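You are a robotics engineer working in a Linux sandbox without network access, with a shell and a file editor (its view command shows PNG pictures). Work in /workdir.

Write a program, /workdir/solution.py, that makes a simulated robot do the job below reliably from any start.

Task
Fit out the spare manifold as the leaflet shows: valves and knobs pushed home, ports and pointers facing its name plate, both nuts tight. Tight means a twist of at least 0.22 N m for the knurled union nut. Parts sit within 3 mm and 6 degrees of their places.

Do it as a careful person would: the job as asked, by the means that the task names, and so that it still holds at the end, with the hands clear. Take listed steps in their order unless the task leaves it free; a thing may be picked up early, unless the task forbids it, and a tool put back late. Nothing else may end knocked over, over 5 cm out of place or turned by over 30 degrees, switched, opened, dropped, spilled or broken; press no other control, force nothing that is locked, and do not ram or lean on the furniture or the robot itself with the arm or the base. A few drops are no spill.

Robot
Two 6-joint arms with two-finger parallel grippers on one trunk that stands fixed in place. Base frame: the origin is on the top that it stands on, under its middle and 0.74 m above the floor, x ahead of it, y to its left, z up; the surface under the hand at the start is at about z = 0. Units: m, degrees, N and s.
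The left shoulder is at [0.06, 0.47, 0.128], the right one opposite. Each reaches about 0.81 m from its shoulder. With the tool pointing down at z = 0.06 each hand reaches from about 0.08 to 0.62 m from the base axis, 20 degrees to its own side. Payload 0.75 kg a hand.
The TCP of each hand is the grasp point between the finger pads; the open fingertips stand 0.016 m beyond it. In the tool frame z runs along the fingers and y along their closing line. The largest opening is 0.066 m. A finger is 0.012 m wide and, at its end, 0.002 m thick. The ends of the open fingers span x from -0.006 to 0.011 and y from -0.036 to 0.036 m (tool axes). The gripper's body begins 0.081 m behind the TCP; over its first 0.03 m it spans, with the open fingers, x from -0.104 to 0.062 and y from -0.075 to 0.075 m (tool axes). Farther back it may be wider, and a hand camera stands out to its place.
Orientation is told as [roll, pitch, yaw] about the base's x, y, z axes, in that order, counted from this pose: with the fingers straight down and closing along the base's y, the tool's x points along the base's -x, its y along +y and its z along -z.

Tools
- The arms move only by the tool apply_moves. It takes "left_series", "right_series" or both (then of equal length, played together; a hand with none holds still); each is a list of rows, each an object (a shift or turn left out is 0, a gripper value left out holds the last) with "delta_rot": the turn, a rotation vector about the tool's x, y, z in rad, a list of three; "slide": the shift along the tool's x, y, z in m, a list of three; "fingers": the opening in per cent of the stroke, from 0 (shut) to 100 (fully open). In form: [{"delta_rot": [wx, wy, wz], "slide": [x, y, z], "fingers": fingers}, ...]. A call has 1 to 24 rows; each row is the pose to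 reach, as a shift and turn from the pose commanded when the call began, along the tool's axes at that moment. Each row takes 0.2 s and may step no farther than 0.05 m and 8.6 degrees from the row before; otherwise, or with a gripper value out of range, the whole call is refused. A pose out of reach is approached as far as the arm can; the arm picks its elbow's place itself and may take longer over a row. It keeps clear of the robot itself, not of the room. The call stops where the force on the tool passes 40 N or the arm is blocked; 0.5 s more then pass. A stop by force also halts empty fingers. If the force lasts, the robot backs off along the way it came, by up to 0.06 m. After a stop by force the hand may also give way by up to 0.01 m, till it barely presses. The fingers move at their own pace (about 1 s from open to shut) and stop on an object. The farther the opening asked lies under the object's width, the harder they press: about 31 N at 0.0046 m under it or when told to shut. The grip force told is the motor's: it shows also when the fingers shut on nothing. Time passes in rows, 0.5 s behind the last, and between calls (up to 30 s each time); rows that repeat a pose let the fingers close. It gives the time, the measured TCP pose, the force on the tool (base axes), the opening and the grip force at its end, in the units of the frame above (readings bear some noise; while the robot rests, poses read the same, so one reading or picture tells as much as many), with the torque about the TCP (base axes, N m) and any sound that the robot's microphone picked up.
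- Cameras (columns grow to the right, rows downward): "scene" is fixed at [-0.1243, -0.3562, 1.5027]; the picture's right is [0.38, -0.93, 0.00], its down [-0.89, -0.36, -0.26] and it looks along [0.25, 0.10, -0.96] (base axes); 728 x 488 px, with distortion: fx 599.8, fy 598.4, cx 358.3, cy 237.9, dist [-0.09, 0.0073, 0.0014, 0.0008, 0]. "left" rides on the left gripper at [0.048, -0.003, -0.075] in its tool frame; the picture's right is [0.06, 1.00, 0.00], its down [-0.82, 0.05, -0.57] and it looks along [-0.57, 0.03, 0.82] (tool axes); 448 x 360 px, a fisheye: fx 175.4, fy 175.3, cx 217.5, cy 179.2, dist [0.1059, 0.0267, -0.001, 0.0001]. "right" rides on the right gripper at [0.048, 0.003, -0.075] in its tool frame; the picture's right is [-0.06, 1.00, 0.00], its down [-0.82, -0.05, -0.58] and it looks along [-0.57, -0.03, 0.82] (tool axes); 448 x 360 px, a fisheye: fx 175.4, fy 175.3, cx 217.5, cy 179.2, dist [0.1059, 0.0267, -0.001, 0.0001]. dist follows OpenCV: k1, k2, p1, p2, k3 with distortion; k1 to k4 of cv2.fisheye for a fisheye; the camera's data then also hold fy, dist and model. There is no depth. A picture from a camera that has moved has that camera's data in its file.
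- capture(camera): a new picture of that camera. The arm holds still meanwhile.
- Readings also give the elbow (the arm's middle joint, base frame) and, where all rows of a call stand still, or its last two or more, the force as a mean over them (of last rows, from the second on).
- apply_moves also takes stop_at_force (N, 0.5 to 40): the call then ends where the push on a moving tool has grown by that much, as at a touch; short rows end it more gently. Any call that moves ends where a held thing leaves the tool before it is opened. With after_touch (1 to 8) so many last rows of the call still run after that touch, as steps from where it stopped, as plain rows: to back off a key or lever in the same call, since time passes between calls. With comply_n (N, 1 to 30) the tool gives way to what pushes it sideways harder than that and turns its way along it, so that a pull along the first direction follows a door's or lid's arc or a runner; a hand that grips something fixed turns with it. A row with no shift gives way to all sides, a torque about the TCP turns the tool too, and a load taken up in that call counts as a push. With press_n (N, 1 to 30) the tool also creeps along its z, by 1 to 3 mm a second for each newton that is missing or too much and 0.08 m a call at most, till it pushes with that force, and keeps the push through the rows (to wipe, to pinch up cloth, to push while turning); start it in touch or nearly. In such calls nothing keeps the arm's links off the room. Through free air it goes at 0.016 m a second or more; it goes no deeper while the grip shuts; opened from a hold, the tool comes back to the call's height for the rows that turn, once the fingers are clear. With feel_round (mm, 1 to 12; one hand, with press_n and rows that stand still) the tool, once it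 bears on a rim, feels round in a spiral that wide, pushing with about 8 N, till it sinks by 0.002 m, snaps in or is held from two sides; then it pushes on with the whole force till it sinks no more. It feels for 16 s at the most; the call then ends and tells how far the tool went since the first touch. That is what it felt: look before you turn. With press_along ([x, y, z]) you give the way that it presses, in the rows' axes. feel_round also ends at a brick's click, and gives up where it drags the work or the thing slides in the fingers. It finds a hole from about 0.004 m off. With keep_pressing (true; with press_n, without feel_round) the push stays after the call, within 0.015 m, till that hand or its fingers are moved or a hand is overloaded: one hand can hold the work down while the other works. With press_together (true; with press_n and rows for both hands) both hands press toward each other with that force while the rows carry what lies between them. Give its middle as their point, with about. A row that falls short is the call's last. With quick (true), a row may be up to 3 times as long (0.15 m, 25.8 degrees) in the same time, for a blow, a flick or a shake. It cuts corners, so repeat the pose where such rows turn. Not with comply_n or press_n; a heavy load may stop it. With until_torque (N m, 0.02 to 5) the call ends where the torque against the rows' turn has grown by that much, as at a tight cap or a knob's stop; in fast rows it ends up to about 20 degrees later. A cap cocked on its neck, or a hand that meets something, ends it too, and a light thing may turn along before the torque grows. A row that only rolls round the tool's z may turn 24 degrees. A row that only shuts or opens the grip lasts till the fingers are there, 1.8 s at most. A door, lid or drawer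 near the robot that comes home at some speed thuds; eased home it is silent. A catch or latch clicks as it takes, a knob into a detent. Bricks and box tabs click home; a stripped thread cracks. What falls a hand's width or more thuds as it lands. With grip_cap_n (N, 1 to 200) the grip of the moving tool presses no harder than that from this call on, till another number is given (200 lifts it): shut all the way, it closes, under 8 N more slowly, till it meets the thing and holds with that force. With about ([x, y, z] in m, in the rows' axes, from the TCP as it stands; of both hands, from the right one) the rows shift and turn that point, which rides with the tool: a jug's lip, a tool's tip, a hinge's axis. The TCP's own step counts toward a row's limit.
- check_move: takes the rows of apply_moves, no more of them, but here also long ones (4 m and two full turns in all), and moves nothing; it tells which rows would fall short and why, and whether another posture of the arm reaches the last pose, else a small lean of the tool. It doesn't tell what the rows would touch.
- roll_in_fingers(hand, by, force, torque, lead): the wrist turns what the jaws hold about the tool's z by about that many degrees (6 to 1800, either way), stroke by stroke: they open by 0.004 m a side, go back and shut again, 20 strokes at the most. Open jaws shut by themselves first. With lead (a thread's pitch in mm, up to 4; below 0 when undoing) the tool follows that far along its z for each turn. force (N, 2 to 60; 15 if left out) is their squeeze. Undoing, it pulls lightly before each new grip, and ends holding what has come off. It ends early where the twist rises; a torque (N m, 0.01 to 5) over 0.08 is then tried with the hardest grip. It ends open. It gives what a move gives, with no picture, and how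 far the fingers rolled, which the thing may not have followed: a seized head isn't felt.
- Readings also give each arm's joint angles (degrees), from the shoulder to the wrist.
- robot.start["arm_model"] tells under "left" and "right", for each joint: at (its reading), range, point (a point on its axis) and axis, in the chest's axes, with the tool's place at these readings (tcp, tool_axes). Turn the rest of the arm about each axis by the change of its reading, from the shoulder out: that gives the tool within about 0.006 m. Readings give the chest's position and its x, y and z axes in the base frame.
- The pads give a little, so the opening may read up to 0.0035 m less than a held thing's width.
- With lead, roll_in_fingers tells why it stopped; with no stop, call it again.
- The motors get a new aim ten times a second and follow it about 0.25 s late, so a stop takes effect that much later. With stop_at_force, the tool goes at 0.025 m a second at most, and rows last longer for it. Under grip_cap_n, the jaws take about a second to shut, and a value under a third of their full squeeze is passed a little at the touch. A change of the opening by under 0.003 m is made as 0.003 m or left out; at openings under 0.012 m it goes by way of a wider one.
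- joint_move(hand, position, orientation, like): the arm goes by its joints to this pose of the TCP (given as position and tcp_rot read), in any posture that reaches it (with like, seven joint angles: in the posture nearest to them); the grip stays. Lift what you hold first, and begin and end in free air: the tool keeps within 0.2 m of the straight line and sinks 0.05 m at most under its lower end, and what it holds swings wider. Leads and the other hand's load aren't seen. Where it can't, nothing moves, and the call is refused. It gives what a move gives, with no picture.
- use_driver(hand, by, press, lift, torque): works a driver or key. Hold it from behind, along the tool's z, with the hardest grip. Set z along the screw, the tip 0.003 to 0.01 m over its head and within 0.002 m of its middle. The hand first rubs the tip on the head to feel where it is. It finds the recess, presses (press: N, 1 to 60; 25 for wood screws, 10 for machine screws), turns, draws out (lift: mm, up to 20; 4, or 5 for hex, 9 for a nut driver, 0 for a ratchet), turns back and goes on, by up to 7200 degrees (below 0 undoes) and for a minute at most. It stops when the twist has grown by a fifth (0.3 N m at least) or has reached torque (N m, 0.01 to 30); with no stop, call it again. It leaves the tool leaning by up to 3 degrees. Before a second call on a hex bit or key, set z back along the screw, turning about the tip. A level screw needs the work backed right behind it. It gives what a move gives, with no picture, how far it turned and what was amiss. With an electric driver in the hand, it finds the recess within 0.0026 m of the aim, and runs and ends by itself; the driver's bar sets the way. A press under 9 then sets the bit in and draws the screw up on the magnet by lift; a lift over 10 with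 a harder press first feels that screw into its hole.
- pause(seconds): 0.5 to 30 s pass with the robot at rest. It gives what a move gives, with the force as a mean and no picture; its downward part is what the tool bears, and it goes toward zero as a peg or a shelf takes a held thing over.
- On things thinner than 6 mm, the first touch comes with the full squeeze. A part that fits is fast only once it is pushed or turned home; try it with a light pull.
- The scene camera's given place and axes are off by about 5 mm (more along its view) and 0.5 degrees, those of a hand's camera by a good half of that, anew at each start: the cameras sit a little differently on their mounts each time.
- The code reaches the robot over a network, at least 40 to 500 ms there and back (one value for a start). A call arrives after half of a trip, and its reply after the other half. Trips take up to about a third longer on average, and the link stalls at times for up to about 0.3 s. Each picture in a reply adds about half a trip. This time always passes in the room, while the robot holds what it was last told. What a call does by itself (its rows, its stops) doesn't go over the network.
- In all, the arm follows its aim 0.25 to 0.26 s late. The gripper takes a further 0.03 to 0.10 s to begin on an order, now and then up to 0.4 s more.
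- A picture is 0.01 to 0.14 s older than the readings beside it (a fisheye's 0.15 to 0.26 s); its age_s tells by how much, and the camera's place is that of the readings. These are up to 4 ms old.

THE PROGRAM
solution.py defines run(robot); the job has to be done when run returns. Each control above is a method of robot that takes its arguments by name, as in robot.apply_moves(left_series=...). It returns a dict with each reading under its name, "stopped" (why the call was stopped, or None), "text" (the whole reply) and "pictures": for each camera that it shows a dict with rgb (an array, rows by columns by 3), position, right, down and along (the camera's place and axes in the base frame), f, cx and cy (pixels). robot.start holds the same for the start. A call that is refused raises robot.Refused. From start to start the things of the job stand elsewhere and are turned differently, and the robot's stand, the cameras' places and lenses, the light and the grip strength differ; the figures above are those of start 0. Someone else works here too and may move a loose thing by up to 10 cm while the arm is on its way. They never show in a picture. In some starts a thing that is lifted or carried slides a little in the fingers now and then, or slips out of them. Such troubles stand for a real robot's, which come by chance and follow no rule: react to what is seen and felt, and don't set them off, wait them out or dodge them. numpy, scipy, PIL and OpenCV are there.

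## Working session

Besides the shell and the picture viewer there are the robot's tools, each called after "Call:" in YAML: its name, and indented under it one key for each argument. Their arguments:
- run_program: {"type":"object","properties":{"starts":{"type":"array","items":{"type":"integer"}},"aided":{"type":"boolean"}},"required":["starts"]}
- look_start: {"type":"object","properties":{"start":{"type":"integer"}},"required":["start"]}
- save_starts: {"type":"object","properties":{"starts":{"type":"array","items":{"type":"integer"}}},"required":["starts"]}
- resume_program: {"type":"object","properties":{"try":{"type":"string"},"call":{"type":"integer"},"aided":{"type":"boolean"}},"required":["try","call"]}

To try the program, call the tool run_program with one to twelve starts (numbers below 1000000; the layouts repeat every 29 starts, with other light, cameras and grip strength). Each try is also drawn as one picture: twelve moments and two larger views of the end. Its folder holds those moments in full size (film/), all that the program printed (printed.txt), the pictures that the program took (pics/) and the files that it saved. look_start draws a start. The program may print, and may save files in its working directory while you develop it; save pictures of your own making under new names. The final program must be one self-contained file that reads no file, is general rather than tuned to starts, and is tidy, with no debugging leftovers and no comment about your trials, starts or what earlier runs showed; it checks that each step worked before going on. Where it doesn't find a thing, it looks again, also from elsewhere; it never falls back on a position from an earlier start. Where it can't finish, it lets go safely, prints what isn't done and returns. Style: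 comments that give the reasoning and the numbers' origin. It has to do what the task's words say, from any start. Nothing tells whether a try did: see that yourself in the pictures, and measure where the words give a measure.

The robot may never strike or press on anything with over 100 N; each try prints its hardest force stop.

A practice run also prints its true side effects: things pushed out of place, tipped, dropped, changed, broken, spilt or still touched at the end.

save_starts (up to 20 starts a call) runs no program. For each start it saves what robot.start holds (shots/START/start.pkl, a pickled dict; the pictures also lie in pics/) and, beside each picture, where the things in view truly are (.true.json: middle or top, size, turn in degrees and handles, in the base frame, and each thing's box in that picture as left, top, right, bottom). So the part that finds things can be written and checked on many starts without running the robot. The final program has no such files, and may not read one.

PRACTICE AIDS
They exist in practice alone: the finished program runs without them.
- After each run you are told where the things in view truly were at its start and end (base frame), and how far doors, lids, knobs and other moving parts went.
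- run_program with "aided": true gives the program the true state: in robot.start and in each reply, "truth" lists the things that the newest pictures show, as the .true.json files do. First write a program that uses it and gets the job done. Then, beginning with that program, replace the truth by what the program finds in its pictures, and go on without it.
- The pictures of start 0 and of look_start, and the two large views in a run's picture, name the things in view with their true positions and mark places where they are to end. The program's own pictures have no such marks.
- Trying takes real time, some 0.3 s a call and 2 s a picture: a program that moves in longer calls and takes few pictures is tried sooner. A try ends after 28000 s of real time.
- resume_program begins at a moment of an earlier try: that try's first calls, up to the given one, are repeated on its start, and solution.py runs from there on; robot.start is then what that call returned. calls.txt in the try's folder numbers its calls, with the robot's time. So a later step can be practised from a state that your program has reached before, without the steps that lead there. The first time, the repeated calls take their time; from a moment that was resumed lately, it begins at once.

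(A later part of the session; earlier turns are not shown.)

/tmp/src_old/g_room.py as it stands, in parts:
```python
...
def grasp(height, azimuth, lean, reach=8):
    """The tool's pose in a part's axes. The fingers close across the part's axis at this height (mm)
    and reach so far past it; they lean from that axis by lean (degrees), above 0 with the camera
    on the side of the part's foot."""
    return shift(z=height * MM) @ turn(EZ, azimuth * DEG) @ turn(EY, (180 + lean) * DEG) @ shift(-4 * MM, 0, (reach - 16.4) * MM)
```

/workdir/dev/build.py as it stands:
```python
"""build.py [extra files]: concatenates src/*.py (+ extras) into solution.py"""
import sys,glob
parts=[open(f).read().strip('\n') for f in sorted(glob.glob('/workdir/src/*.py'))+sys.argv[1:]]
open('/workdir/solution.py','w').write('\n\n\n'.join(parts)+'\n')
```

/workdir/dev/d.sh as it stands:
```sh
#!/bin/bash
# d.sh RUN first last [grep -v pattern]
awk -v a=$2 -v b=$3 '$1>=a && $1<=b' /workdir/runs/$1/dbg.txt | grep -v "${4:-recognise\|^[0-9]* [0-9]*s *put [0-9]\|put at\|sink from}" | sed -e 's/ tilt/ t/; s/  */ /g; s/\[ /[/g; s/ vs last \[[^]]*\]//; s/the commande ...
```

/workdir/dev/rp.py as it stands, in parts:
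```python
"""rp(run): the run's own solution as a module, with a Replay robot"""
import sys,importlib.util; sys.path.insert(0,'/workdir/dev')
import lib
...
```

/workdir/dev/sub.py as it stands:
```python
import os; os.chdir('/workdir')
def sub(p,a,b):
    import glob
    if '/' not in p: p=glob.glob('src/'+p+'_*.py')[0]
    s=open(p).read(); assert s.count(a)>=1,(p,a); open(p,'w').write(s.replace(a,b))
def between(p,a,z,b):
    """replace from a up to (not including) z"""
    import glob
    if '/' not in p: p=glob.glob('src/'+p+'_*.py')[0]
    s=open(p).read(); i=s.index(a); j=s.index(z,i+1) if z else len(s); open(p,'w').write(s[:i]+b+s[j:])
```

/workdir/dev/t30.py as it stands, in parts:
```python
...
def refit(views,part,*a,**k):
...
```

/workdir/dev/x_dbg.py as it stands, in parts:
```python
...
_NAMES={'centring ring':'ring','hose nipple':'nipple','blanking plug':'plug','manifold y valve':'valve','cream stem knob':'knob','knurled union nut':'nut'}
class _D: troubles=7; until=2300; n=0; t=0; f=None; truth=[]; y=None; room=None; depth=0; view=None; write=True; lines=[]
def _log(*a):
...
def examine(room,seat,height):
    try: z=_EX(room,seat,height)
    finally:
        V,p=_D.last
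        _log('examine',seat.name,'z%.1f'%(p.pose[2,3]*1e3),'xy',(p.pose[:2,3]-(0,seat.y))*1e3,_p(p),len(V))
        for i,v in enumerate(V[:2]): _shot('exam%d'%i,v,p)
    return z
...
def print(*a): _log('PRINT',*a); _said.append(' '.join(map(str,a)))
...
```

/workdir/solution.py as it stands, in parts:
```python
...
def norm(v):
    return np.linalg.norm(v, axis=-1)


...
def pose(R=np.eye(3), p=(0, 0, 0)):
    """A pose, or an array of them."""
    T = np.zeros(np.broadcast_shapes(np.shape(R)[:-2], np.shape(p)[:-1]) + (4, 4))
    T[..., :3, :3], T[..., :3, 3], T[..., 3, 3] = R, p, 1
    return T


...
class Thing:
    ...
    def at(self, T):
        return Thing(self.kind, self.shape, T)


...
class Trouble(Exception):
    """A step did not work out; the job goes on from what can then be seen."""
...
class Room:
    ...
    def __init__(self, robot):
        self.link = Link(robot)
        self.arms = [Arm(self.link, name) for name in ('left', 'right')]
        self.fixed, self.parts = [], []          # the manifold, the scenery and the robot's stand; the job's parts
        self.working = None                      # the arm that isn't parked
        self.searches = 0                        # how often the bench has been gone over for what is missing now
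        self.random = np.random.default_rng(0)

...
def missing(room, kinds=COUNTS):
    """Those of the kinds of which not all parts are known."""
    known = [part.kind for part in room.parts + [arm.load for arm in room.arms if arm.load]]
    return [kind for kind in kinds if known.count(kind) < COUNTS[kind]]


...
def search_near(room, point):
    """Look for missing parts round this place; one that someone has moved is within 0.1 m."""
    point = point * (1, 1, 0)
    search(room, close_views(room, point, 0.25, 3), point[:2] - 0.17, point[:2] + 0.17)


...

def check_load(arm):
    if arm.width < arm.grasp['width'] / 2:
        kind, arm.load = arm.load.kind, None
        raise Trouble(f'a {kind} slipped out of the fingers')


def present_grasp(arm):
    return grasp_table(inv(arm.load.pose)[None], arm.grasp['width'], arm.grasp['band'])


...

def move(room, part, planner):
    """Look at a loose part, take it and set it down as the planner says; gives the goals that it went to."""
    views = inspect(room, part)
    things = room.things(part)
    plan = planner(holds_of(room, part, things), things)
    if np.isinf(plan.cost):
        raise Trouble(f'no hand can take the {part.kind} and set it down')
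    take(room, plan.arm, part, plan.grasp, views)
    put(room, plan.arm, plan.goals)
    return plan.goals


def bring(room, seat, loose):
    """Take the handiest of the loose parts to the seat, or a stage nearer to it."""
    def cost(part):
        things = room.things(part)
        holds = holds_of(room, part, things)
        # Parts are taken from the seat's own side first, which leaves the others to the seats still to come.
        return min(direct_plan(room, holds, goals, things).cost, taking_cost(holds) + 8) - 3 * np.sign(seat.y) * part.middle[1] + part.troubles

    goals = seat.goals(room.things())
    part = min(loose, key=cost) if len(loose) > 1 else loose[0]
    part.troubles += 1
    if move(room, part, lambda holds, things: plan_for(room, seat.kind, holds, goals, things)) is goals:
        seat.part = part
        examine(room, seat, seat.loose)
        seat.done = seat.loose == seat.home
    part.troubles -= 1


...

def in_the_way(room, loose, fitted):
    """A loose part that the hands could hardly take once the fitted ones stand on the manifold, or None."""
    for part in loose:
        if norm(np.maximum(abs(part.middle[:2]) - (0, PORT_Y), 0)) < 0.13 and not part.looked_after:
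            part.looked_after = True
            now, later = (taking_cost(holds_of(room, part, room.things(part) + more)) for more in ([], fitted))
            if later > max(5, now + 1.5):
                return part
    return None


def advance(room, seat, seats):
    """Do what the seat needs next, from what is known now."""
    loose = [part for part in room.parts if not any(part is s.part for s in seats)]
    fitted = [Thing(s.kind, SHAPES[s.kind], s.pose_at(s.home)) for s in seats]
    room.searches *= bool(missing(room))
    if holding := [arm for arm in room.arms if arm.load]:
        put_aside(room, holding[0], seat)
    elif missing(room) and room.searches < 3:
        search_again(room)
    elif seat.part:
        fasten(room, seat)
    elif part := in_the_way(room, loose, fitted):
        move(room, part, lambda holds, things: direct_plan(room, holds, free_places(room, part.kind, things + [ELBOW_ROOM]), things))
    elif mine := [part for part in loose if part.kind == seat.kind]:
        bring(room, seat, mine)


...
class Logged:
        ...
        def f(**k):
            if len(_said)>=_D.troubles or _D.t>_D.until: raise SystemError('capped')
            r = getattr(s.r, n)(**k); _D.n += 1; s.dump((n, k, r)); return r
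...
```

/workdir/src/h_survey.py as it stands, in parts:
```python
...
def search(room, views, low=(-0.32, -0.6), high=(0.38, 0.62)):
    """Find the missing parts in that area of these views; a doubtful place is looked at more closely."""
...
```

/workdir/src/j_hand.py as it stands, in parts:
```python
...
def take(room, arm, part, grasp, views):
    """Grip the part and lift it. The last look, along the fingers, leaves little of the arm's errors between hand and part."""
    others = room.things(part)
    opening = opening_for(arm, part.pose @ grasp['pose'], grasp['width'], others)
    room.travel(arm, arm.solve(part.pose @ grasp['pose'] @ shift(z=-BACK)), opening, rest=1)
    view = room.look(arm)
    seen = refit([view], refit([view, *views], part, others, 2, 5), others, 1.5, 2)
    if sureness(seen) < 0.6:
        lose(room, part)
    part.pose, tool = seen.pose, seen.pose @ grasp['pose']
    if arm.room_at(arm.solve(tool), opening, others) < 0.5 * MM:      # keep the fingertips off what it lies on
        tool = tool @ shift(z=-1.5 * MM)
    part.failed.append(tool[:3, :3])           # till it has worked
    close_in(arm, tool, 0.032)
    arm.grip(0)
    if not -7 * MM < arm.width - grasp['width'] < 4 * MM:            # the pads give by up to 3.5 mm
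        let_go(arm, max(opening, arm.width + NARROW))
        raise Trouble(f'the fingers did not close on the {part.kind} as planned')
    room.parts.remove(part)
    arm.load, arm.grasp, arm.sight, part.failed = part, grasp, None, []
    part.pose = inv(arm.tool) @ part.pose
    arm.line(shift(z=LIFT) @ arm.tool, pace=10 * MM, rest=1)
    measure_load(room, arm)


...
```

```bash
cd /workdir; cat > dev/lastlook.py <<'E'
import glob,re,collections,sys,numpy as np
np.set_printoptions(precision=1,suppress=True,linewidth=200)
R=collections.defaultdict(list); f=lambda s:np.array(s.split(),float)
for r in sorted(glob.glob('/workdir/runs/%s_start*'%sys.argv[1])):
    st=None
    for l in open(r+'/dbg.txt'):
        m=re.search(r'take (left|right) (\w+).*?err\[(.*?)\].*toolz \[(.*?)\]',l)
        if m: st=[m.group(2),f(m.group(3))[2],f(m.group(4))[2]]
        m=re.search(r'last look .*?err\[(.*?)\]',l)
        if m and st: st.append(f(m.group(1))[2])
        m=re.search(r'closed in \[(.*?)\]',l)
        if m and st and len(st)==4: st.append(f(m.group(1))[2])
        m=re.search(r'held .*vs plan \[(.*?)\]',l)
        if m and st and len(st)==5:
            if st[2]<-.85: R[st[0]].append((st[1],st[3],f(m.group(1))[2]+st[4],r[-7:],l.split()[0]))
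            st=None
for k,v in R.items():
    a=np.array([x[:3] for x in v]); print(k,len(a),'inspect z err, last z err, held z: mean',a.mean(0),'sd',a.std(0),'corr(last-inspect,held) %.2f'%np.corrcoef(a[:,1]-a[:,0],a[:,2])[0,1],'sd if last unused %.1f'%np.std(a[:,2]-(a[:,1]-a[:,0])), 'half %.1f'%np.std(a[:,2]-.5*(a[:,1]-a[:,0])),[x for x in v if abs(x[2])>3.5][:3])
E
python dev/lastlook.py '02[23]' | sed 's/np.float64//g' | cut -c1-330
```

```text
nipple 7 inspect z err, last z err, held z: mean [-0.1 -0.8  0.4] sd [0.4 1.3 1.3] corr(last-inspect,held) 0.89 sd if last unused 0.6 half 0.9 []
ring 13 inspect z err, last z err, held z: mean [ 0.1  0.7 -0.5] sd [1.2 1.  1. ] corr(last-inspect,held) 0.11 sd if last unused 1.3 half 1.1 []
plug 5 inspect z err, last z err, held z: mean [-0.2 -0.2 -1.6] sd [0.3 1.4 1.9] corr(last-inspect,held) 0.80 sd if last unused 1.2 half 1.5 [((-0.3), (-1.8), (-4.6), 'start29', '201')]
nut 9 inspect z err, last z err, held z: mean [ 0.5 -0.3  0.2] sd [0.8 3.3 4.9] corr(last-inspect,held) 0.70 sd if last unused 3.5 half 3.9 [((1.3), (3.0), (12.0), 'start37', '170'), ((0.6), (-4.4), (-6.0), 'start44', '192'), ((0.3), (-6.8), (-5.4), 'start51', '337')]
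valve 55 inspect z err, last z err, held z: mean [-0.6 -0.5 -1.2] sd [0.5 0.7 1.1] corr(last-inspect,held) -0.11 sd if last unused 1.4 half 1.2 [((0.0), (0.3), (-4.6), 'start37', '409')]
knob 66 inspect z err, last z err, held z: mean [-0.1 -0.7 -1.1] sd [0.7 1.3 1.2] corr(last-inspect,held) 0.05 sd if last unused 1.6 half 1.3 [((-0.7), (-5.0), (-5.4), 'start37', '576'), ((0.2), (0.6), (-3.9), 'start51', '734')]
```

```bash
cd /workdir; sed -n 40,130p src/a_geom.py; W=170 bash dev/d.sh 022_start37 158 190; W=170 bash dev/d.sh 022_start44 184 200
```

```text
def about(axis, angles):
    """Rotations about x, y or z (0, 1, 2) for an array of angles."""
    R = np.zeros(np.shape(angles) + (3, 3))
    i, j = (axis + 1) % 3, (axis + 2) % 3
    R[..., axis, axis] = 1
    R[..., i, i] = R[..., j, j] = np.cos(angles)
    R[..., j, i], R[..., i, j] = np.sin(angles), -np.sin(angles)
    return R


def pose(R=np.eye(3), p=(0, 0, 0)):
    """A pose, or an array of them."""
    T = np.zeros(np.broadcast_shapes(np.shape(R)[:-2], np.shape(p)[:-1]) + (4, 4))
    T[..., :3, :3], T[..., :3, 3], T[..., 3, 3] = R, p, 1
    return T


def shift(x=0.0, y=0.0, z=0.0):
    return pose(p=np.stack(np.broadcast_arrays(x, y, z), -1))


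def yaw(angles):
    return pose(about(2, angles))


def pitch(angles):
    return pose(about(1, angles))


def inv(T):
    R = np.swapaxes(T[..., :3, :3], -1, -2)
    return pose(R, -(R @ T[..., :3, 3:])[..., 0])


def apply(T, points):
    """Points given in the axes of pose T, in the outer axes."""
    return np.asarray(points) @ T[:3, :3].T + T[:3, 3]


def nudged(T, step):
    """T after a step in its own axes."""
    return T @ pose(rot(step[3:]), step[:3])


def step_between(A, B):
    """The step for which nudged(A, step) is B."""
    D = inv(A) @ B
    return np.r_[D[:3, 3], rotvec(D[:3, :3])]


def carry(T):
    """The matrix that turns a step in the axes of pose T into the same motion in the outer axes."""
    R, p = T[:3, :3], T[:3, 3]
    return np.block([[R, np.cross(np.eye(3), p) @ R], [np.zeros((3, 3)), R]])


def spread_of(mm, degrees):
    """Six standard deviations of a step."""
    return np.r_[np.broadcast_to(mm, 3) * MM, np.broadcast_to(degrees, 3) * DEG]


def known_to(mm, degrees, T=np.eye(4)):
    """The information matrix of a thing at pose T whose place is known so well in the outer axes."""
    return carry(T).T @ np.diag(spread_of(mm, degrees) ** -2) @ carry(T)


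def swing(a, b):
    """The smallest rotation that takes direction a to direction b."""
    normal = np.cross(a, b)
    if norm(normal) < 1e-9:
        return np.eye(3) if a @ b > 0 else rot(unit(np.cross(a, EX if abs(a[0]) < 0.9 else EY)) * np.pi)
    return rot(unit(normal) * np.arctan2(norm(normal), a @ b))


def angle_between(a, b):
    return np.arctan2(norm(np.cross(a, b)), np.sum(a * b, -1))


def wrap(angle):
    return (angle + np.pi) % (2 * np.pi) - np.pi


def heading(v):
    return np.arctan2(v[..., 1], v[..., 0])


def ramp(x, low, high):
    """0 at low, rising to 1 at high."""
    return np.clip((x - low) / (high - low), 0, 1)
161 examine blanking plug z93.6 xy [-0.3 -0.3] plug[-0.3 -162.2 113.6] t0 hd180 s1.31(e0.65) err[-0.3 -0.2 -0.4] tt0 ty123 2
161 == bring left union nut
163 take left nut[113.4 163.1 14.3] t0 hd0 s1.24(e0.74) err[1.4 0.1 1.3] tt0 ty27 band [0. 0. 15.] lean 0 cost 0.0 toolz [0. -0. -1.]
165 last look nut[113.4 163.2 16. ] t1 hd-0 s1.30(e0.70) err[1.4 0.2 3. ] tt0 ty27
167 closed in [-0.3 0.1 0. 0.5 0. -0.2] q [-44.4 30. 85.6 -1. 64.3 75.6]
170 held w38.4 vs plan [0.5 -0.1 12. 1.4 0.4 0.2] nut[113.2 162.9 53.1] t1 hd0 s1.14(e0.66) err[1.2 -0.1 2.1] tt2 ty27
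175 held w38.4 vs plan [0.5 -0.1 12.3 0.8 -0.2 0.2] nut[-0.2 162.6 158.7] t1 hd165 s1.09(e0.60) err[-0.2 -0.4 1.7] tt1 ty-168
177 held w38.4 vs plan [0.3 -0.1 12.6 1.2 0.1 0.3] nut[0. 162.7 151.5] t0 hd165 s1.13(e0.62) err[0. -0.3 1.5] tt1 ty-168
185 sunk [0. 0.3 0.9] F [2.7 -2. 14.5] w38.4
190 examine left union nut z87.3 xy [-0. 0.1] nut[-0.3 162.2 99.8] t1 hd180 s1.44(e0.72) err[-0.3 0.2 1.8] tt0 ty-168 2
190 == fasten left union nut turned 0.0 False
185 last look nut[174.4 189.7 8.6] t9 hd0 s1.50(e0.80) err[1.4 -2.3 -4.4] tt0 ty-92
189 closed in [0.4 -0.1 0.2 0. 0.1 -0. ] q [-36.1 30.6 86.6 -2.3 53.7 9.9]
192 held w38.9 vs plan [1.6 -0.2 -6.2 -0.8 7.7 0. ] nut[172.6 193.1 63.9] t2 hd0 s1.39(e0.66) err[-0.4 0.1 1.9] tt0 ty-91
195 held w38.9 vs plan [1.7 -0.2 -6.4 -0.4 7.9 -0. ] nut[-1.2 161.9 160.4] t0 hd0 s1.36(e0.65) err[-0.2 -0.1 2.4] tt2 ty-92
198 held w38.9 vs plan [1.7 -0.2 -6.4 -0.4 7.8 -0. ] nut[0.2 162. 151.2] t0 hd-0 s1.35(e0.65) err[-0.8 0. 2.2] tt1 ty-92
```

```bash
cd /workdir; cat src/d_view.py; sed -n 1,120p src/b_shape.py
```

```text
# ---------------------------------------------------------------------------------------------
# Pictures, and fitting a shape's edges to them.
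# ---------------------------------------------------------------------------------------------

class View:
    """One picture with its lens. pose is the camera's: x right, y down, z along the view."""

    def __init__(self, picture):
        self.rgb = picture['rgb']
        u, _, v = np.linalg.svd(np.array([picture['right'], picture['down'], picture['along']], float).T)
        self.pose = pose(u @ v, picture['position'])
        self.focal = np.array([picture['f'], picture['fy']], np.float32)
        self.centre = np.array([picture['cx'], picture['cy']], np.float32)
        self.dist = [float(k) for k in picture['dist']]
        self.fisheye = picture['model'] == 'fisheye'
        self.arms = []                                           # the arms as they stood in it
        self.clear = np.zeros(self.rgb.shape[:2], np.uint8)      # 1 where the room can be seen
        self.clear[3:-3, 3:-3] = 1
        if self.fisheye:                                         # black beyond 228 px from the middle
            rows, columns = np.indices(self.clear.shape)
            self.clear[np.hypot(columns - self.centre[0], rows - self.centre[1]) > 218] = 0

    @property
    def eye(self):
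        return self.pose[:3, 3]

    def pixels(self, X):
        """Where points given in the camera's axes show."""
        x, y, z, k = X[..., 0], X[..., 1], X[..., 2], self.dist
        if self.fisheye:
            r = np.maximum(np.sqrt(x * x + y * y), 1e-9)
            t = np.arctan2(r, z)
            s = t * t
            scale = t * (1 + s * (k[0] + s * (k[1] + s * (k[2] + s * k[3])))) / r
            a, b = x * scale, y * scale
        else:
            x, y = x / z, y / z
            s = x * x + y * y
            scale = 1 + s * (k[0] + s * (k[1] + s * k[4]))
            a = x * scale + 2 * k[2] * x * y + k[3] * (s + 2 * x * x)
            b = y * scale + 2 * k[3] * x * y + k[2] * (s + 2 * y * y)
        return np.stack([a, b], -1) * self.focal + self.centre

    def project(self, points):
        return self.pixels(apply(inv(self.pose), points))

    def rays(self, uv):
        """The directions, in the room, in which these pixels look."""
        m = (np.asarray(uv, float) - self.centre) / self.focal
        if self.fisheye:
            r = np.maximum(norm(m), 1e-9)[..., None]
            t = np.linspace(0, 1.5, 300)
            t = np.interp(r, t * np.polyval([*self.dist[3::-1], 1], t * t), t)
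            X = np.concatenate([m / r * np.sin(t), np.cos(t)], -1)
        else:
            X = np.concatenate([m, np.ones_like(m[..., :1])], -1)
            for _ in range(6):
                X[..., :2] += m - (self.pixels(X) - self.centre) / self.focal
        return unit(X) @ self.pose[:3, :3].T

    def shows(self, uv):
        return sample(self.clear, uv, cv2.INTER_NEAREST) > 0

    @functools.lru_cache(maxsize=6)
    def slopes(self):
        """The slopes of the light across and down, and the gain that turns them into grey levels.
        The lens blurs light, not grey levels, so only the squared picture is steepest at an edge's true place."""
        light = cv2.GaussianBlur(np.square(self.rgb, dtype=np.float32), (0, 0), 0.6)
        gain = 0.5 / np.sqrt(light @ np.full(3, 1 / 3, np.float32) + 100)
        return cv2.Scharr(light, -1, 1, 0, scale=1 / 32), cv2.Scharr(light, -1, 0, 1, scale=1 / 32), gain

    def tones(self):
        """Logarithms of red over green, blue over green and brightness, counted from the grey bench."""
        r, g, b = cv2.split(np.log(cv2.GaussianBlur(self.rgb.astype(np.float32), (0, 0), 0.5) + 6))
        bright = (self.clear > 0) & (g >= np.percentile(g[self.clear > 0][::7], 40))
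        # The colour casts stay within these bounds; the blue board and the green table don't.
        grey = bright & (abs(b - r) < 0.27) & (r + b - 2 * g > -0.2)
        return [tone - np.median(tone[grey if grey.any() else bright][::7]) for tone in (r - g, b - g, g)]

    def paints(self):
        """For each paint and pixel, how well the two agree (0 to 255); steel has no colour of its own."""
        red, blue, light = self.tones()
        is_red = ramp(red, 0.15, 0.35) * ramp(blue + 1.3 * red, -0.2, 0)
        is_blue = ramp(blue - red, 0.55, 0.75)
        is_cream = ramp(-blue, 0.06, 0.13) * ramp(blue, -0.7, -0.5) * ramp(red, -0.1, -0.04) * (1 - is_red)
        is_dark = ramp(-light, 0.7, 1.1) * ramp(abs(blue - red), 0.35, 0.2)
        layers = [is_dark, is_red, is_blue, is_cream]
        return (255 * np.array([1 - np.max(layers, 0), *layers])).astype(np.uint8)

    def paint_at(self, paint, uv):
        return sample(self.paints[paint], uv) / np.float32(255)


def sample(image, uv, how=cv2.INTER_LINEAR):
    """The image's values at an array of pixel places of any shape; 0 outside."""
    flat = np.asarray(uv, np.float32).reshape(-1, 2)
    padded = np.zeros((len(flat) // 256 + 1, 256, 2), np.float32)
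    padded.reshape(-1, 2)[:len(flat)] = flat.clip(-9, 9999)
    values = cv2.remap(image, padded, None, how).reshape(-1, *image.shape[2:])
    return values[:len(flat)].reshape(np.shape(uv)[:-1] + image.shape[2:])


class Edges:
    """The edges of a thing that a view should show, and the image edges near each."""

    def __init__(self, view, thing, others=(), gap=2.0):
        self.view, self.to_camera = view, inv(view.pose) @ thing.pose
        P, tangents, outward, paint = thing.shape.edges(inv(self.to_camera)[:3, 3])
        uv, in_room = view.pixels(apply(self.to_camera, P)), apply(thing.pose, P)
        keep = np.flatnonzero(view.shows(uv))
        keep = keep[~hidden([thing], view.eye, in_room[keep], -0.25 * MM)]
        keep = keep[np.unique(np.floor(uv[keep] / gap) @ [1, 4096], return_index=True)[1]]
        keep = keep[~hidden([*others, *view.arms], view.eye, in_room[keep], 1.2 * MM)]
        self.points, self.paint, self.uv = P[keep], paint[keep].astype(int), uv[keep]
        self.outline = np.any(outward[keep] != 0, 1)
        # How each point's pixel moves with the point, along the thing's three axes.
        moved = view.pixels(apply(self.to_camera, self.points[:, None] + 1e-5 * np.eye(3)))
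        motion = (moved - self.uv[:, None]) / 1e-5
        self.normals = unit(np.einsum('ni,nij->nj', tangents[keep], motion))[:, ::-1] * [1, -1]
        across = np.einsum('nij,nj->ni', motion, self.normals)
        side = np.where(np.sum(across * outward[keep], 1) < 0, -1, 1)[:, None]
        self.normals *= side
        self.jacobian = np.c_[across, np.cross(self.points, across)] * side    # px across the edge for a unit step

    def search(self, reach, count=4):
        """The strongest image edges within reach across each edge: offsets (px) and strengths (0 to 1)."""
        offsets = np.arange(-reach - 0.5, reach + 0.75, 0.5)
        uv = self.uv[:, None] + offsets[:, None] * self.normals[:, None]
        gx, gy, gain = (sample(image, uv, cv2.INTER_CUBIC) for image in self.view.slopes())
        across = np.sum((gx * self.normals[:, :1, None] + gy * self.normals[:, 1:, None]) ** 2, -1) / 3
        aligned = across / (np.sum(gx * gx + gy * gy, -1) / 3 + 1e-6)
        g = np.sqrt(across)
        before, here, after = g[:, :-2], g[:, 1:-1], g[:, 2:]
        # Grain makes slopes of 1 to 2 grey levels a pixel; from 10 on an edge counts nearly in full.
        contrast = (here * gain[:, 1:-1]) ** 2
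        strength = contrast / (contrast + 5.0 ** 2) * aligned[:, 1:-1] ** 3
        strength *= (here >= before) & (here > after) & self.view.shows(uv[:, 1:-1])
        places = offsets[1:-1] + 0.25 * (before - after) / np.minimum(before - 2 * here + after, -1e-6)
        best = np.argsort(-strength, 1)[:, :count]
        strength = np.take_along_axis(strength, best, 1)
        return np.where(strength > 0, np.take_along_axis(places, best, 1), 0), strength

    def by_colour(self, offsets):
        """Rates image edges: a painted part's outline has that paint inside, and less of it outside."""
        weights = np.ones(offsets.shape)
        for paint in set(self.paint[self.outline]) - {STEEL}:
            these = self.outline & (self.paint == paint)
            uv, normals = self.uv[these, None], self.normals[these, None]
            inside, outside = (self.view.paint_at(paint, uv + (offsets[these, :, None] + px) * normals) for px in (-1.7, 2.2))
            weights[these] = 0.1 + 0.9 * ramp(inside - outside, 0, 0.4)
        return weights


EDGE_NOISE = 1.2   # px; some 0.3 px at each point, but neighbours err alike


def fit(views, thing, stiffness, reaches=(8, 4, 2), others=(), prior=None):
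    """A copy of the thing, moved till its edges lie on those of the pictures.

    stiffness is the information matrix of the pose prior (the thing's if left out), in its own axes.
    The copy tells the share of its edge points that found an edge, and the pictures' information matrix.
    """
    prior = thing.pose if prior is None else prior
    thing = thing.at(thing.pose)
    for reach in reaches:
        thing.share, thing.information, gathered = 0.0, np.zeros((6, 6)), []
        for view in views:
            edges = Edges(view, thing, others, gap=2.0 if reach < 5 else 3.0)
            if len(edges.points) >= 8:
                offsets, strength = edges.search(reach)
                if thing.kind in SHAPES:
                    strength *= edges.by_colour(offsets)
                gathered.append((edges.jacobian, offsets, strength))
        if not gathered:
            break
        J, offsets, strength = (np.concatenate(arrays) for arrays in zip(*gathered))
        pull, step = stiffness @ step_between(thing.pose, prior), np.zeros(6)
        # Each point is drawn to the image edges near it, within a window that narrows as the pose settles.
        for sigma in np.geomspace(reach / 2, max(0.5, reach / 5), 8):
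            likely = strength * np.exp(-0.5 * ((offsets - (J @ step)[:, None]) / sigma) ** 2)
            total = likely.sum(1)
            found, sure = (likely * offsets).sum(1) / (total + 1e-12), total / (total + 0.12)
            weight = sure / max(EDGE_NOISE, sigma) ** 2
            thing.information = J.T @ (J * weight[:, None])
            step = np.linalg.solve(thing.information + stiffness, J.T @ (weight * found) + pull)
        thing.pose, thing.share = nudged(thing.pose, step), sure.mean()
    return thing


@functools.lru_cache(maxsize=3)
def edge_maps(view):
    """For eight directions, how near each pixel is to an edge across that direction."""
    gx, gy, gain = view.slopes()
    xx, xy, yy = ((a * b) @ np.full(3, 1 / 3, np.float32) * gain ** 2 for a, b in ((gx, gx), (gx, gy), (gy, gy)))
    maps = []
    for phi in np.arange(8) * np.pi / 8:
        c, s = np.float32(np.cos(phi)), np.float32(np.sin(phi))
        across = c * c * xx + 2 * c * s * xy + s * s * yy
        strength = across / (across + 6.0 ** 2) * np.square(np.square(across / (xx + yy + 1e-6))) * view.clear
        maps.append(cv2.GaussianBlur(cv2.dilate(strength, np.ones((3, 3))), (0, 0), 2))
    return np.array(maps)


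def sweep(views, thing, pivot, spread, others=(), count=3000):
    """Copies of the thing worth fitting, best first: it is tried at random steps of that spread in the axes of pivot."""
    prepared = []
    for view in views:
        edges = Edges(view, thing, others, gap=7.0)
        bins = np.round(heading(edges.normals) * 8 / np.pi).astype(int) % 8
        # Long parallel edges would outvote the few that fix the place along them.
        weight = (np.bincount(bins, minlength=8)[bins] + 10.0) ** -0.5
        prepared.append((view, apply(inv(pivot) @ thing.pose, edges.points), bins, weight, edge_maps(view)))

    def rate(steps):
        poses = pose(about(2, steps[:, 5]) @ about(1, steps[:, 4]) @ about(0, steps[:, 3]), steps[:, :3])
        score = 0
        for view, points, bins, weight, maps in prepared:
            T = (inv(view.pose) @ pivot @ poses).astype(np.float32)
            uv = view.pixels(points.astype(np.float32) @ T[:, :3, :3].transpose(0, 2, 1) + T[:, None, :3, 3])
            uv = np.round(uv.clip(0, np.float32(maps.shape[:0:-1]) - 1)).astype(int)
            score = score + maps[bins, uv[..., 1], uv[..., 0]] @ weight
        return score, poses

    random = np.random.default_rng(0)
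    steps = random.normal(size=(count, 6)) * spread
    steps = steps[np.argsort(-np.concatenate([rate(some)[0] for some in np.array_split(steps, count // 500)]))[:8]]
    for scale in (0.25, 0.12, 0.06):
        tries = steps[:, None] + random.normal(size=(len(steps), 60, 6)) * spread * scale
        tries[:, 0] = steps
        steps = tries[np.arange(len(steps)), rate(tries.reshape(-1, 6))[0].reshape(len(steps), -1).argmax(1)]
    scores, poses = rate(steps)
    return [thing.at(pivot @ T @ inv(pivot) @ thing.pose) for T in poses[np.argsort(-scores)]]


def best_of(fitted):
    return max(fitted, key=lambda thing: thing.share)


def loosely(thing, mm, degrees):
    """The information matrix for a thing whose middle and turn are known so well in the room's axes."""
    return known_to(mm, degrees, shift(*-thing.middle) @ thing.pose)
# ---------------------------------------------------------------------------------------------
# Shapes: unions of cone frusta and boxes, which can tell their visible edges and what they hide.
# ---------------------------------------------------------------------------------------------

STEEL, DARK, RED, BLUE, CREAM = range(5)   # paints


class Shape:
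    """Built from sizes in mm; everything it returns is in m, in the shape's own axes."""

    def __init__(self, spacing=1.0):
        self.spacing = spacing
        self.cones = np.zeros((0, 17))     # rotation (9), origin (3), r0, z0, r1, z1, paint
        self.boxes = np.zeros((0, 7))      # middle (3), half sizes (3), paint
        self.marks = np.zeros((0, 13))     # fixed edge points: place, tangent, two face normals, paint

    def _mark(self, points, tangents, normal_a, normal_b, paint):
        columns = np.broadcast_arrays(points * MM, tangents, normal_a, normal_b)
        self.marks = np.vstack([self.marks, np.c_[np.hstack(columns), np.full(len(points), paint)]])
        return self

    def circle(self, r, z, at=(0, 0, 0), R=np.eye(3), normals=((0, 1), (0, 1)), paint=STEEL):
        """A round edge; normals are those of its two faces as (outward, upward)."""
        n = max(8, int(2 * np.pi * r / self.spacing))
        phi = np.arange(n) * 2 * np.pi / n
        out = np.c_[np.cos(phi), np.sin(phi), np.zeros(n)] @ R.T
        faces = [a * out + b * R[:, 2] for a, b in normals]
        return self._mark(at + r * out + z * R[:, 2], np.cross(R[:, 2], out), *faces, paint)

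    def line(self, a, b, normal_a=EZ, normal_b=EZ, paint=STEEL):
        a, b = np.array(a, float), np.array(b, float)
        n = max(2, int(norm(b - a) / self.spacing))
        return self._mark(a + (np.arange(n)[:, None] + 0.5) / n * (b - a), unit(b - a), normal_a, normal_b, paint)

    def rectangle(self, low, high, z):
        corners = [(low[0], low[1], z), (high[0], low[1], z), (high[0], high[1], z), (low[0], high[1], z)]
        for a, b in zip(corners, corners[1:] + corners[:1]):
            self.line(a, b)
        return self

    def lathe(self, profile, at=(0, 0, 0), R=np.eye(3), paint=STEEL):
        """A turned body about z from (radius, height) corners, listed from the bottom up."""
        corners = np.array([(0, profile[0][1]), *profile, (0, profile[-1][1])], float)
        normals = unit(np.diff(corners, axis=0)[:, ::-1] * [1, -1])
        for i, (r, z) in enumerate(corners[1:-1]):
            self.circle(r, z, at, R, normals[i:i + 2], paint)
        for a, b in zip(corners, corners[1:]):
            if b[1] > a[1]:
                self.cones = np.vstack([self.cones, np.r_[R.ravel(), np.r_[at, a, b] * MM, paint]])
        return self

    def rod(self, a, b, r):
        return self.lathe([(r, 0), (r, norm(b - a))], a, swing(EZ, unit(b - a)))

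    def bulk(self, low, high, paint=STEEL):
        """A box that takes up room but shows no edges."""
        self.boxes = np.vstack([self.boxes, np.r_[np.add(low, high) / 2 * MM, np.subtract(high, low) / 2 * MM, paint]])
        return self

    def box(self, low, high, paint=STEEL):
        middle, half = np.add(low, high) / 2, np.subtract(high, low) / 2
        for along, u, v in ((EX, EY, EZ), (EY, EZ, EX), (EZ, EX, EY)):
            for su, sv in itertools.product((1, -1), repeat=2):
                c = middle + (su * u + sv * v) * half
                self.line(c - along * half, c + along * half, su * u, sv * v, paint)
        return self.bulk(low, high, paint)

    def _frusta(self):
        return self.cones[:, :9].reshape(-1, 3, 3), self.cones[:, 9:12], *self.cones[:, 12:].T

    def _outlines(self, eye):
        """Points on the lines along which the frusta turn away from the eye."""
        R, origin, r0, z0, r1, z1, paint = self._frusta()
        e = np.einsum('mij,mi->mj', R, eye - origin)
        slope = (r1 - r0) / (z1 - z0)
        cosine = (r0 + slope * (e[:, 2] - z0)) / np.maximum(np.hypot(e[:, 0], e[:, 1]), 1e-9)
        counts = np.where(abs(cosine) < 0.98, np.round((z1 - z0) / (self.spacing * MM)), 0).astype(int)
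        m = np.repeat(np.arange(len(counts)), counts)
        part = (np.arange(len(m)) - (np.cumsum(counts) - counts)[m] + 0.5) / counts[m]
        m, part, side = np.r_[m, m], np.r_[part, part], np.repeat([1, -1], len(m))
        phi = heading(e[m]) + side * np.arccos(cosine[m])
        out, up = np.cos(phi)[:, None] * R[m, :, 0] + np.sin(phi)[:, None] * R[m, :, 1], R[m, :, 2]
        rise, k = (part * (z1 - z0)[m])[:, None], slope[m, None]
        points = origin[m] + (r0[m, None] + k * rise) * out + (z0[m, None] + rise) * up
        return points, unit(up + k * out), unit(out - k * up), paint[m]

    def edges(self, eye):
        """Edge points that face the eye: places, tangents, outward normals (0 at creases), paints."""
        P, a, b = self.marks[:, :3], self.marks[:, 6:9], self.marks[:, 9:12]
        sight = unit(eye - P)
        fa, fb = np.sum(a * sight, 1), np.sum(b * sight, 1)
        outline = fa * fb < 0
        # A blunt crease, or one on a dark thing, shows too little contrast to be of use.
        crisp = (np.sum(a * b, 1) < 0.65) & (self.marks[:, 12] != DARK)
        keep = (np.maximum(fa, fb) > 0) & (outline | crisp | np.all(a == b, 1))
        paint = np.where(np.maximum(fa, fb) < 0.4, STEEL, self.marks[:, 12])       # at a grazing angle any paint shines like steel
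        fixed = P[keep], self.marks[keep, 3:6], ((a + b) * outline[:, None])[keep], paint[keep]
        return [np.concatenate(pair) for pair in zip(fixed, self._outlines(eye))]

    def depths(self, eye, directions, grow=0.0):
        """How far along each ray it enters each frustum and box, grown by that much; inf for a miss."""
        R, origin, r0, z0, r1, z1, _ = self._frusta()
        ex, ey, ez = np.einsum('mij,mi->jm', R, eye - origin)
        dx, dy, dz = (directions @ R[:, :, i].T for i in range(3))
        dz = np.where(abs(dz) < 1e-9, 1e-9, dz)
        ta, tb = (z0 - max(grow, 0) - ez) / dz, (z1 + max(grow, 0) - ez) / dz
        near, away = np.maximum(np.minimum(ta, tb), 0), np.maximum(ta, tb)
        slope = (r1 - r0) / (z1 - z0)
        radius, widening = r0 + grow + slope * (ez - z0), slope * dz
        # Inside the endless cone, a t^2 + 2 b t + c is negative.
        a, b = dx * dx + dy * dy - widening ** 2, dx * ex + dy * ey - radius * widening
        c = ex * ex + ey * ey - radius ** 2
        root = b * b - a * c
        side = np.where(root > 0, c / (np.sqrt(abs(root)) - b + 1e-15), -1)
        entry = np.where((a * near + 2 * b) * near + c < 0, near, side)
        found = [np.where((near <= entry) & (entry < away), entry, np.inf)]
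        safe = np.where(abs(directions) < 1e-9, 1e-9, directions)
        for box in self.boxes:
            middle, half = (box[:3] - eye) / safe, (box[3:6] + grow) / abs(safe)
            entry = np.maximum((middle - half).max(1), 0)
```

```bash
cd /workdir; cat > /tmp/e1.py <<'E'
import sys; sys.path.insert(0,'/workdir/dev')
from sub import *
sub('j','''    seen = refit([view], refit([view, *views], part, others, 2, 5), others, 1.5, 2)
''','''    # A sight from above tells height and tilt poorly, so those are mostly kept.
    seen = refit([view], refit([view, *views], part, others, (2, 2, 0.7), (2, 2, 5)), others, (1.5, 1.5, 0.4), (1, 1, 2))
''')
E
python /tmp/e1.py; grep -h PRINT runs/*/dbg.txt | sed 's/.*PRINT //; s/^[^:]*: //; s/[0-9]//g' | sort | uniq -c | sort -rn | head -40; grep -l slipped runs/*/dbg.txt; grep -h HEARD runs/*/dbg.txt | sed 's/.*HEARD//' | sort | uniq -c; grep -h STOPPED runs/*/dbg.txt | sed 's/.*hand): //' | cut -c1-80| sort | uniq -c
```

```text
    272 there is no place to put the ring down
    154 the valve did not go down into its place
     23 the fingers met something
     13 The manifold is fitted out.
     12 no hand can take the valve and set it down
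      9 the valve has slid in the fingers
      9 the valve  does not sit right
      8 the knob  does not sit right
      6 a ring was not where it had been seen
      4 the ring has slid in the fingers
      4 a valve was not where it had been seen
      3 valve , valve , valve , valve , knob , knob , knob , knob 
      3 the knob  did not go home
      3 left centring ring, right centring ring, hose nipple, blanking plug, left union nut, right union nut, valve , valve , valve , valve , knob , knob , knob , knob 
      2 the knob did not go down into its place
      2 row  steps farther than a row can; nothing moved
      2 a knob was not where it had been seen
      1 valve , valve , valve , knob , knob , knob , knob 
      1 the valve sits in the fingers so that it cannot be set down there
      1 the left arm was stopped on its way
      1 the knob sits in the fingers so that it cannot be set down there
      1 the fingers did not close on the ring as planned
      1 a nut was not where it had been seen
      1 a nipple was not where it had been seen
    127  snap
      8 it sank and bears again, or is held from two sides; the commanded pose is now th
     19 the force on the tool passed its limit at 40 N (the readings are from after the 
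      1 the force on the tool passed its limit at 42 N (the readings are from after the 
      1 the force on the tool passed its limit at 43 N (the readings are from after the 
      1 the force on the tool passed its limit at 44 N (the readings are from after the 
      1 the force on the tool passed its limit at 45 N (the readings are from after the 
      1 the force on the tool passed its limit at 46 N (the readings are from after the 
      1 the force on the tool passed its limit at 47 N (the readings are from after the 
     18 the torque grew by the amount asked; the commanded pose is now the measured one
```

```bash
cd /workdir; cat > /tmp/e1.py <<'E'
import sys; sys.path.insert(0,'/workdir/dev')
from sub import *
between('j','def check_load','def present_grasp','''def check_load(room, arm):
    if arm.width < arm.grasp['width'] / 2:
        room.fallen, arm.load = arm.load.at(arm.tool @ arm.load.pose), None
        raise Trouble(f'a {room.fallen.kind} slipped out of the fingers')


''')
sub('j','check_load(arm)','check_load(room, arm)')
sub('f','''        self.searches = 0 ''','''        self.fallen = None                       # a part that has slipped out, where it was last held
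        self.searches = 0 ''')
sub('k','''def in_the_way''','''def find_fallen(room, seat):
    """A part that has slipped out lies near where that happened, unless it fell onto its seat."""
    part, room.fallen = room.fallen, None
    if part.kind == seat.kind and norm(part.pose[:2, 3] - (0, seat.y)) < 0.015:
        room.parts.append(part)
        set_on(room, seat, part)
    else:
        search_near(room, part.middle)


def in_the_way''')
sub('k','''        seat.part = part
        examine(room, seat, seat.loose)
        seat.done = seat.loose == seat.home
''','''        set_on(room, seat, part)
''')
sub('k','''def move(room''','''def set_on(room, seat, part):
    """The part should now stand loosely on the seat; for a ring, nipple or plug that is all."""
    seat.part = part
    examine(room, seat, seat.loose)
    seat.done = seat.loose == seat.home


def move(room''')
sub('k','''    elif missing(room) and room.searches < 3:''','''    elif room.fallen:
        find_fallen(room, seat)
    elif missing(room) and room.searches < 3:''')
E
python /tmp/e1.py; python dev/build.py dev/x_dbg.py; sed -i 's/troubles=7; until=2300/troubles=14; until=2600/' solution.py; python -c "import solution"
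```

```text
(no output)
```

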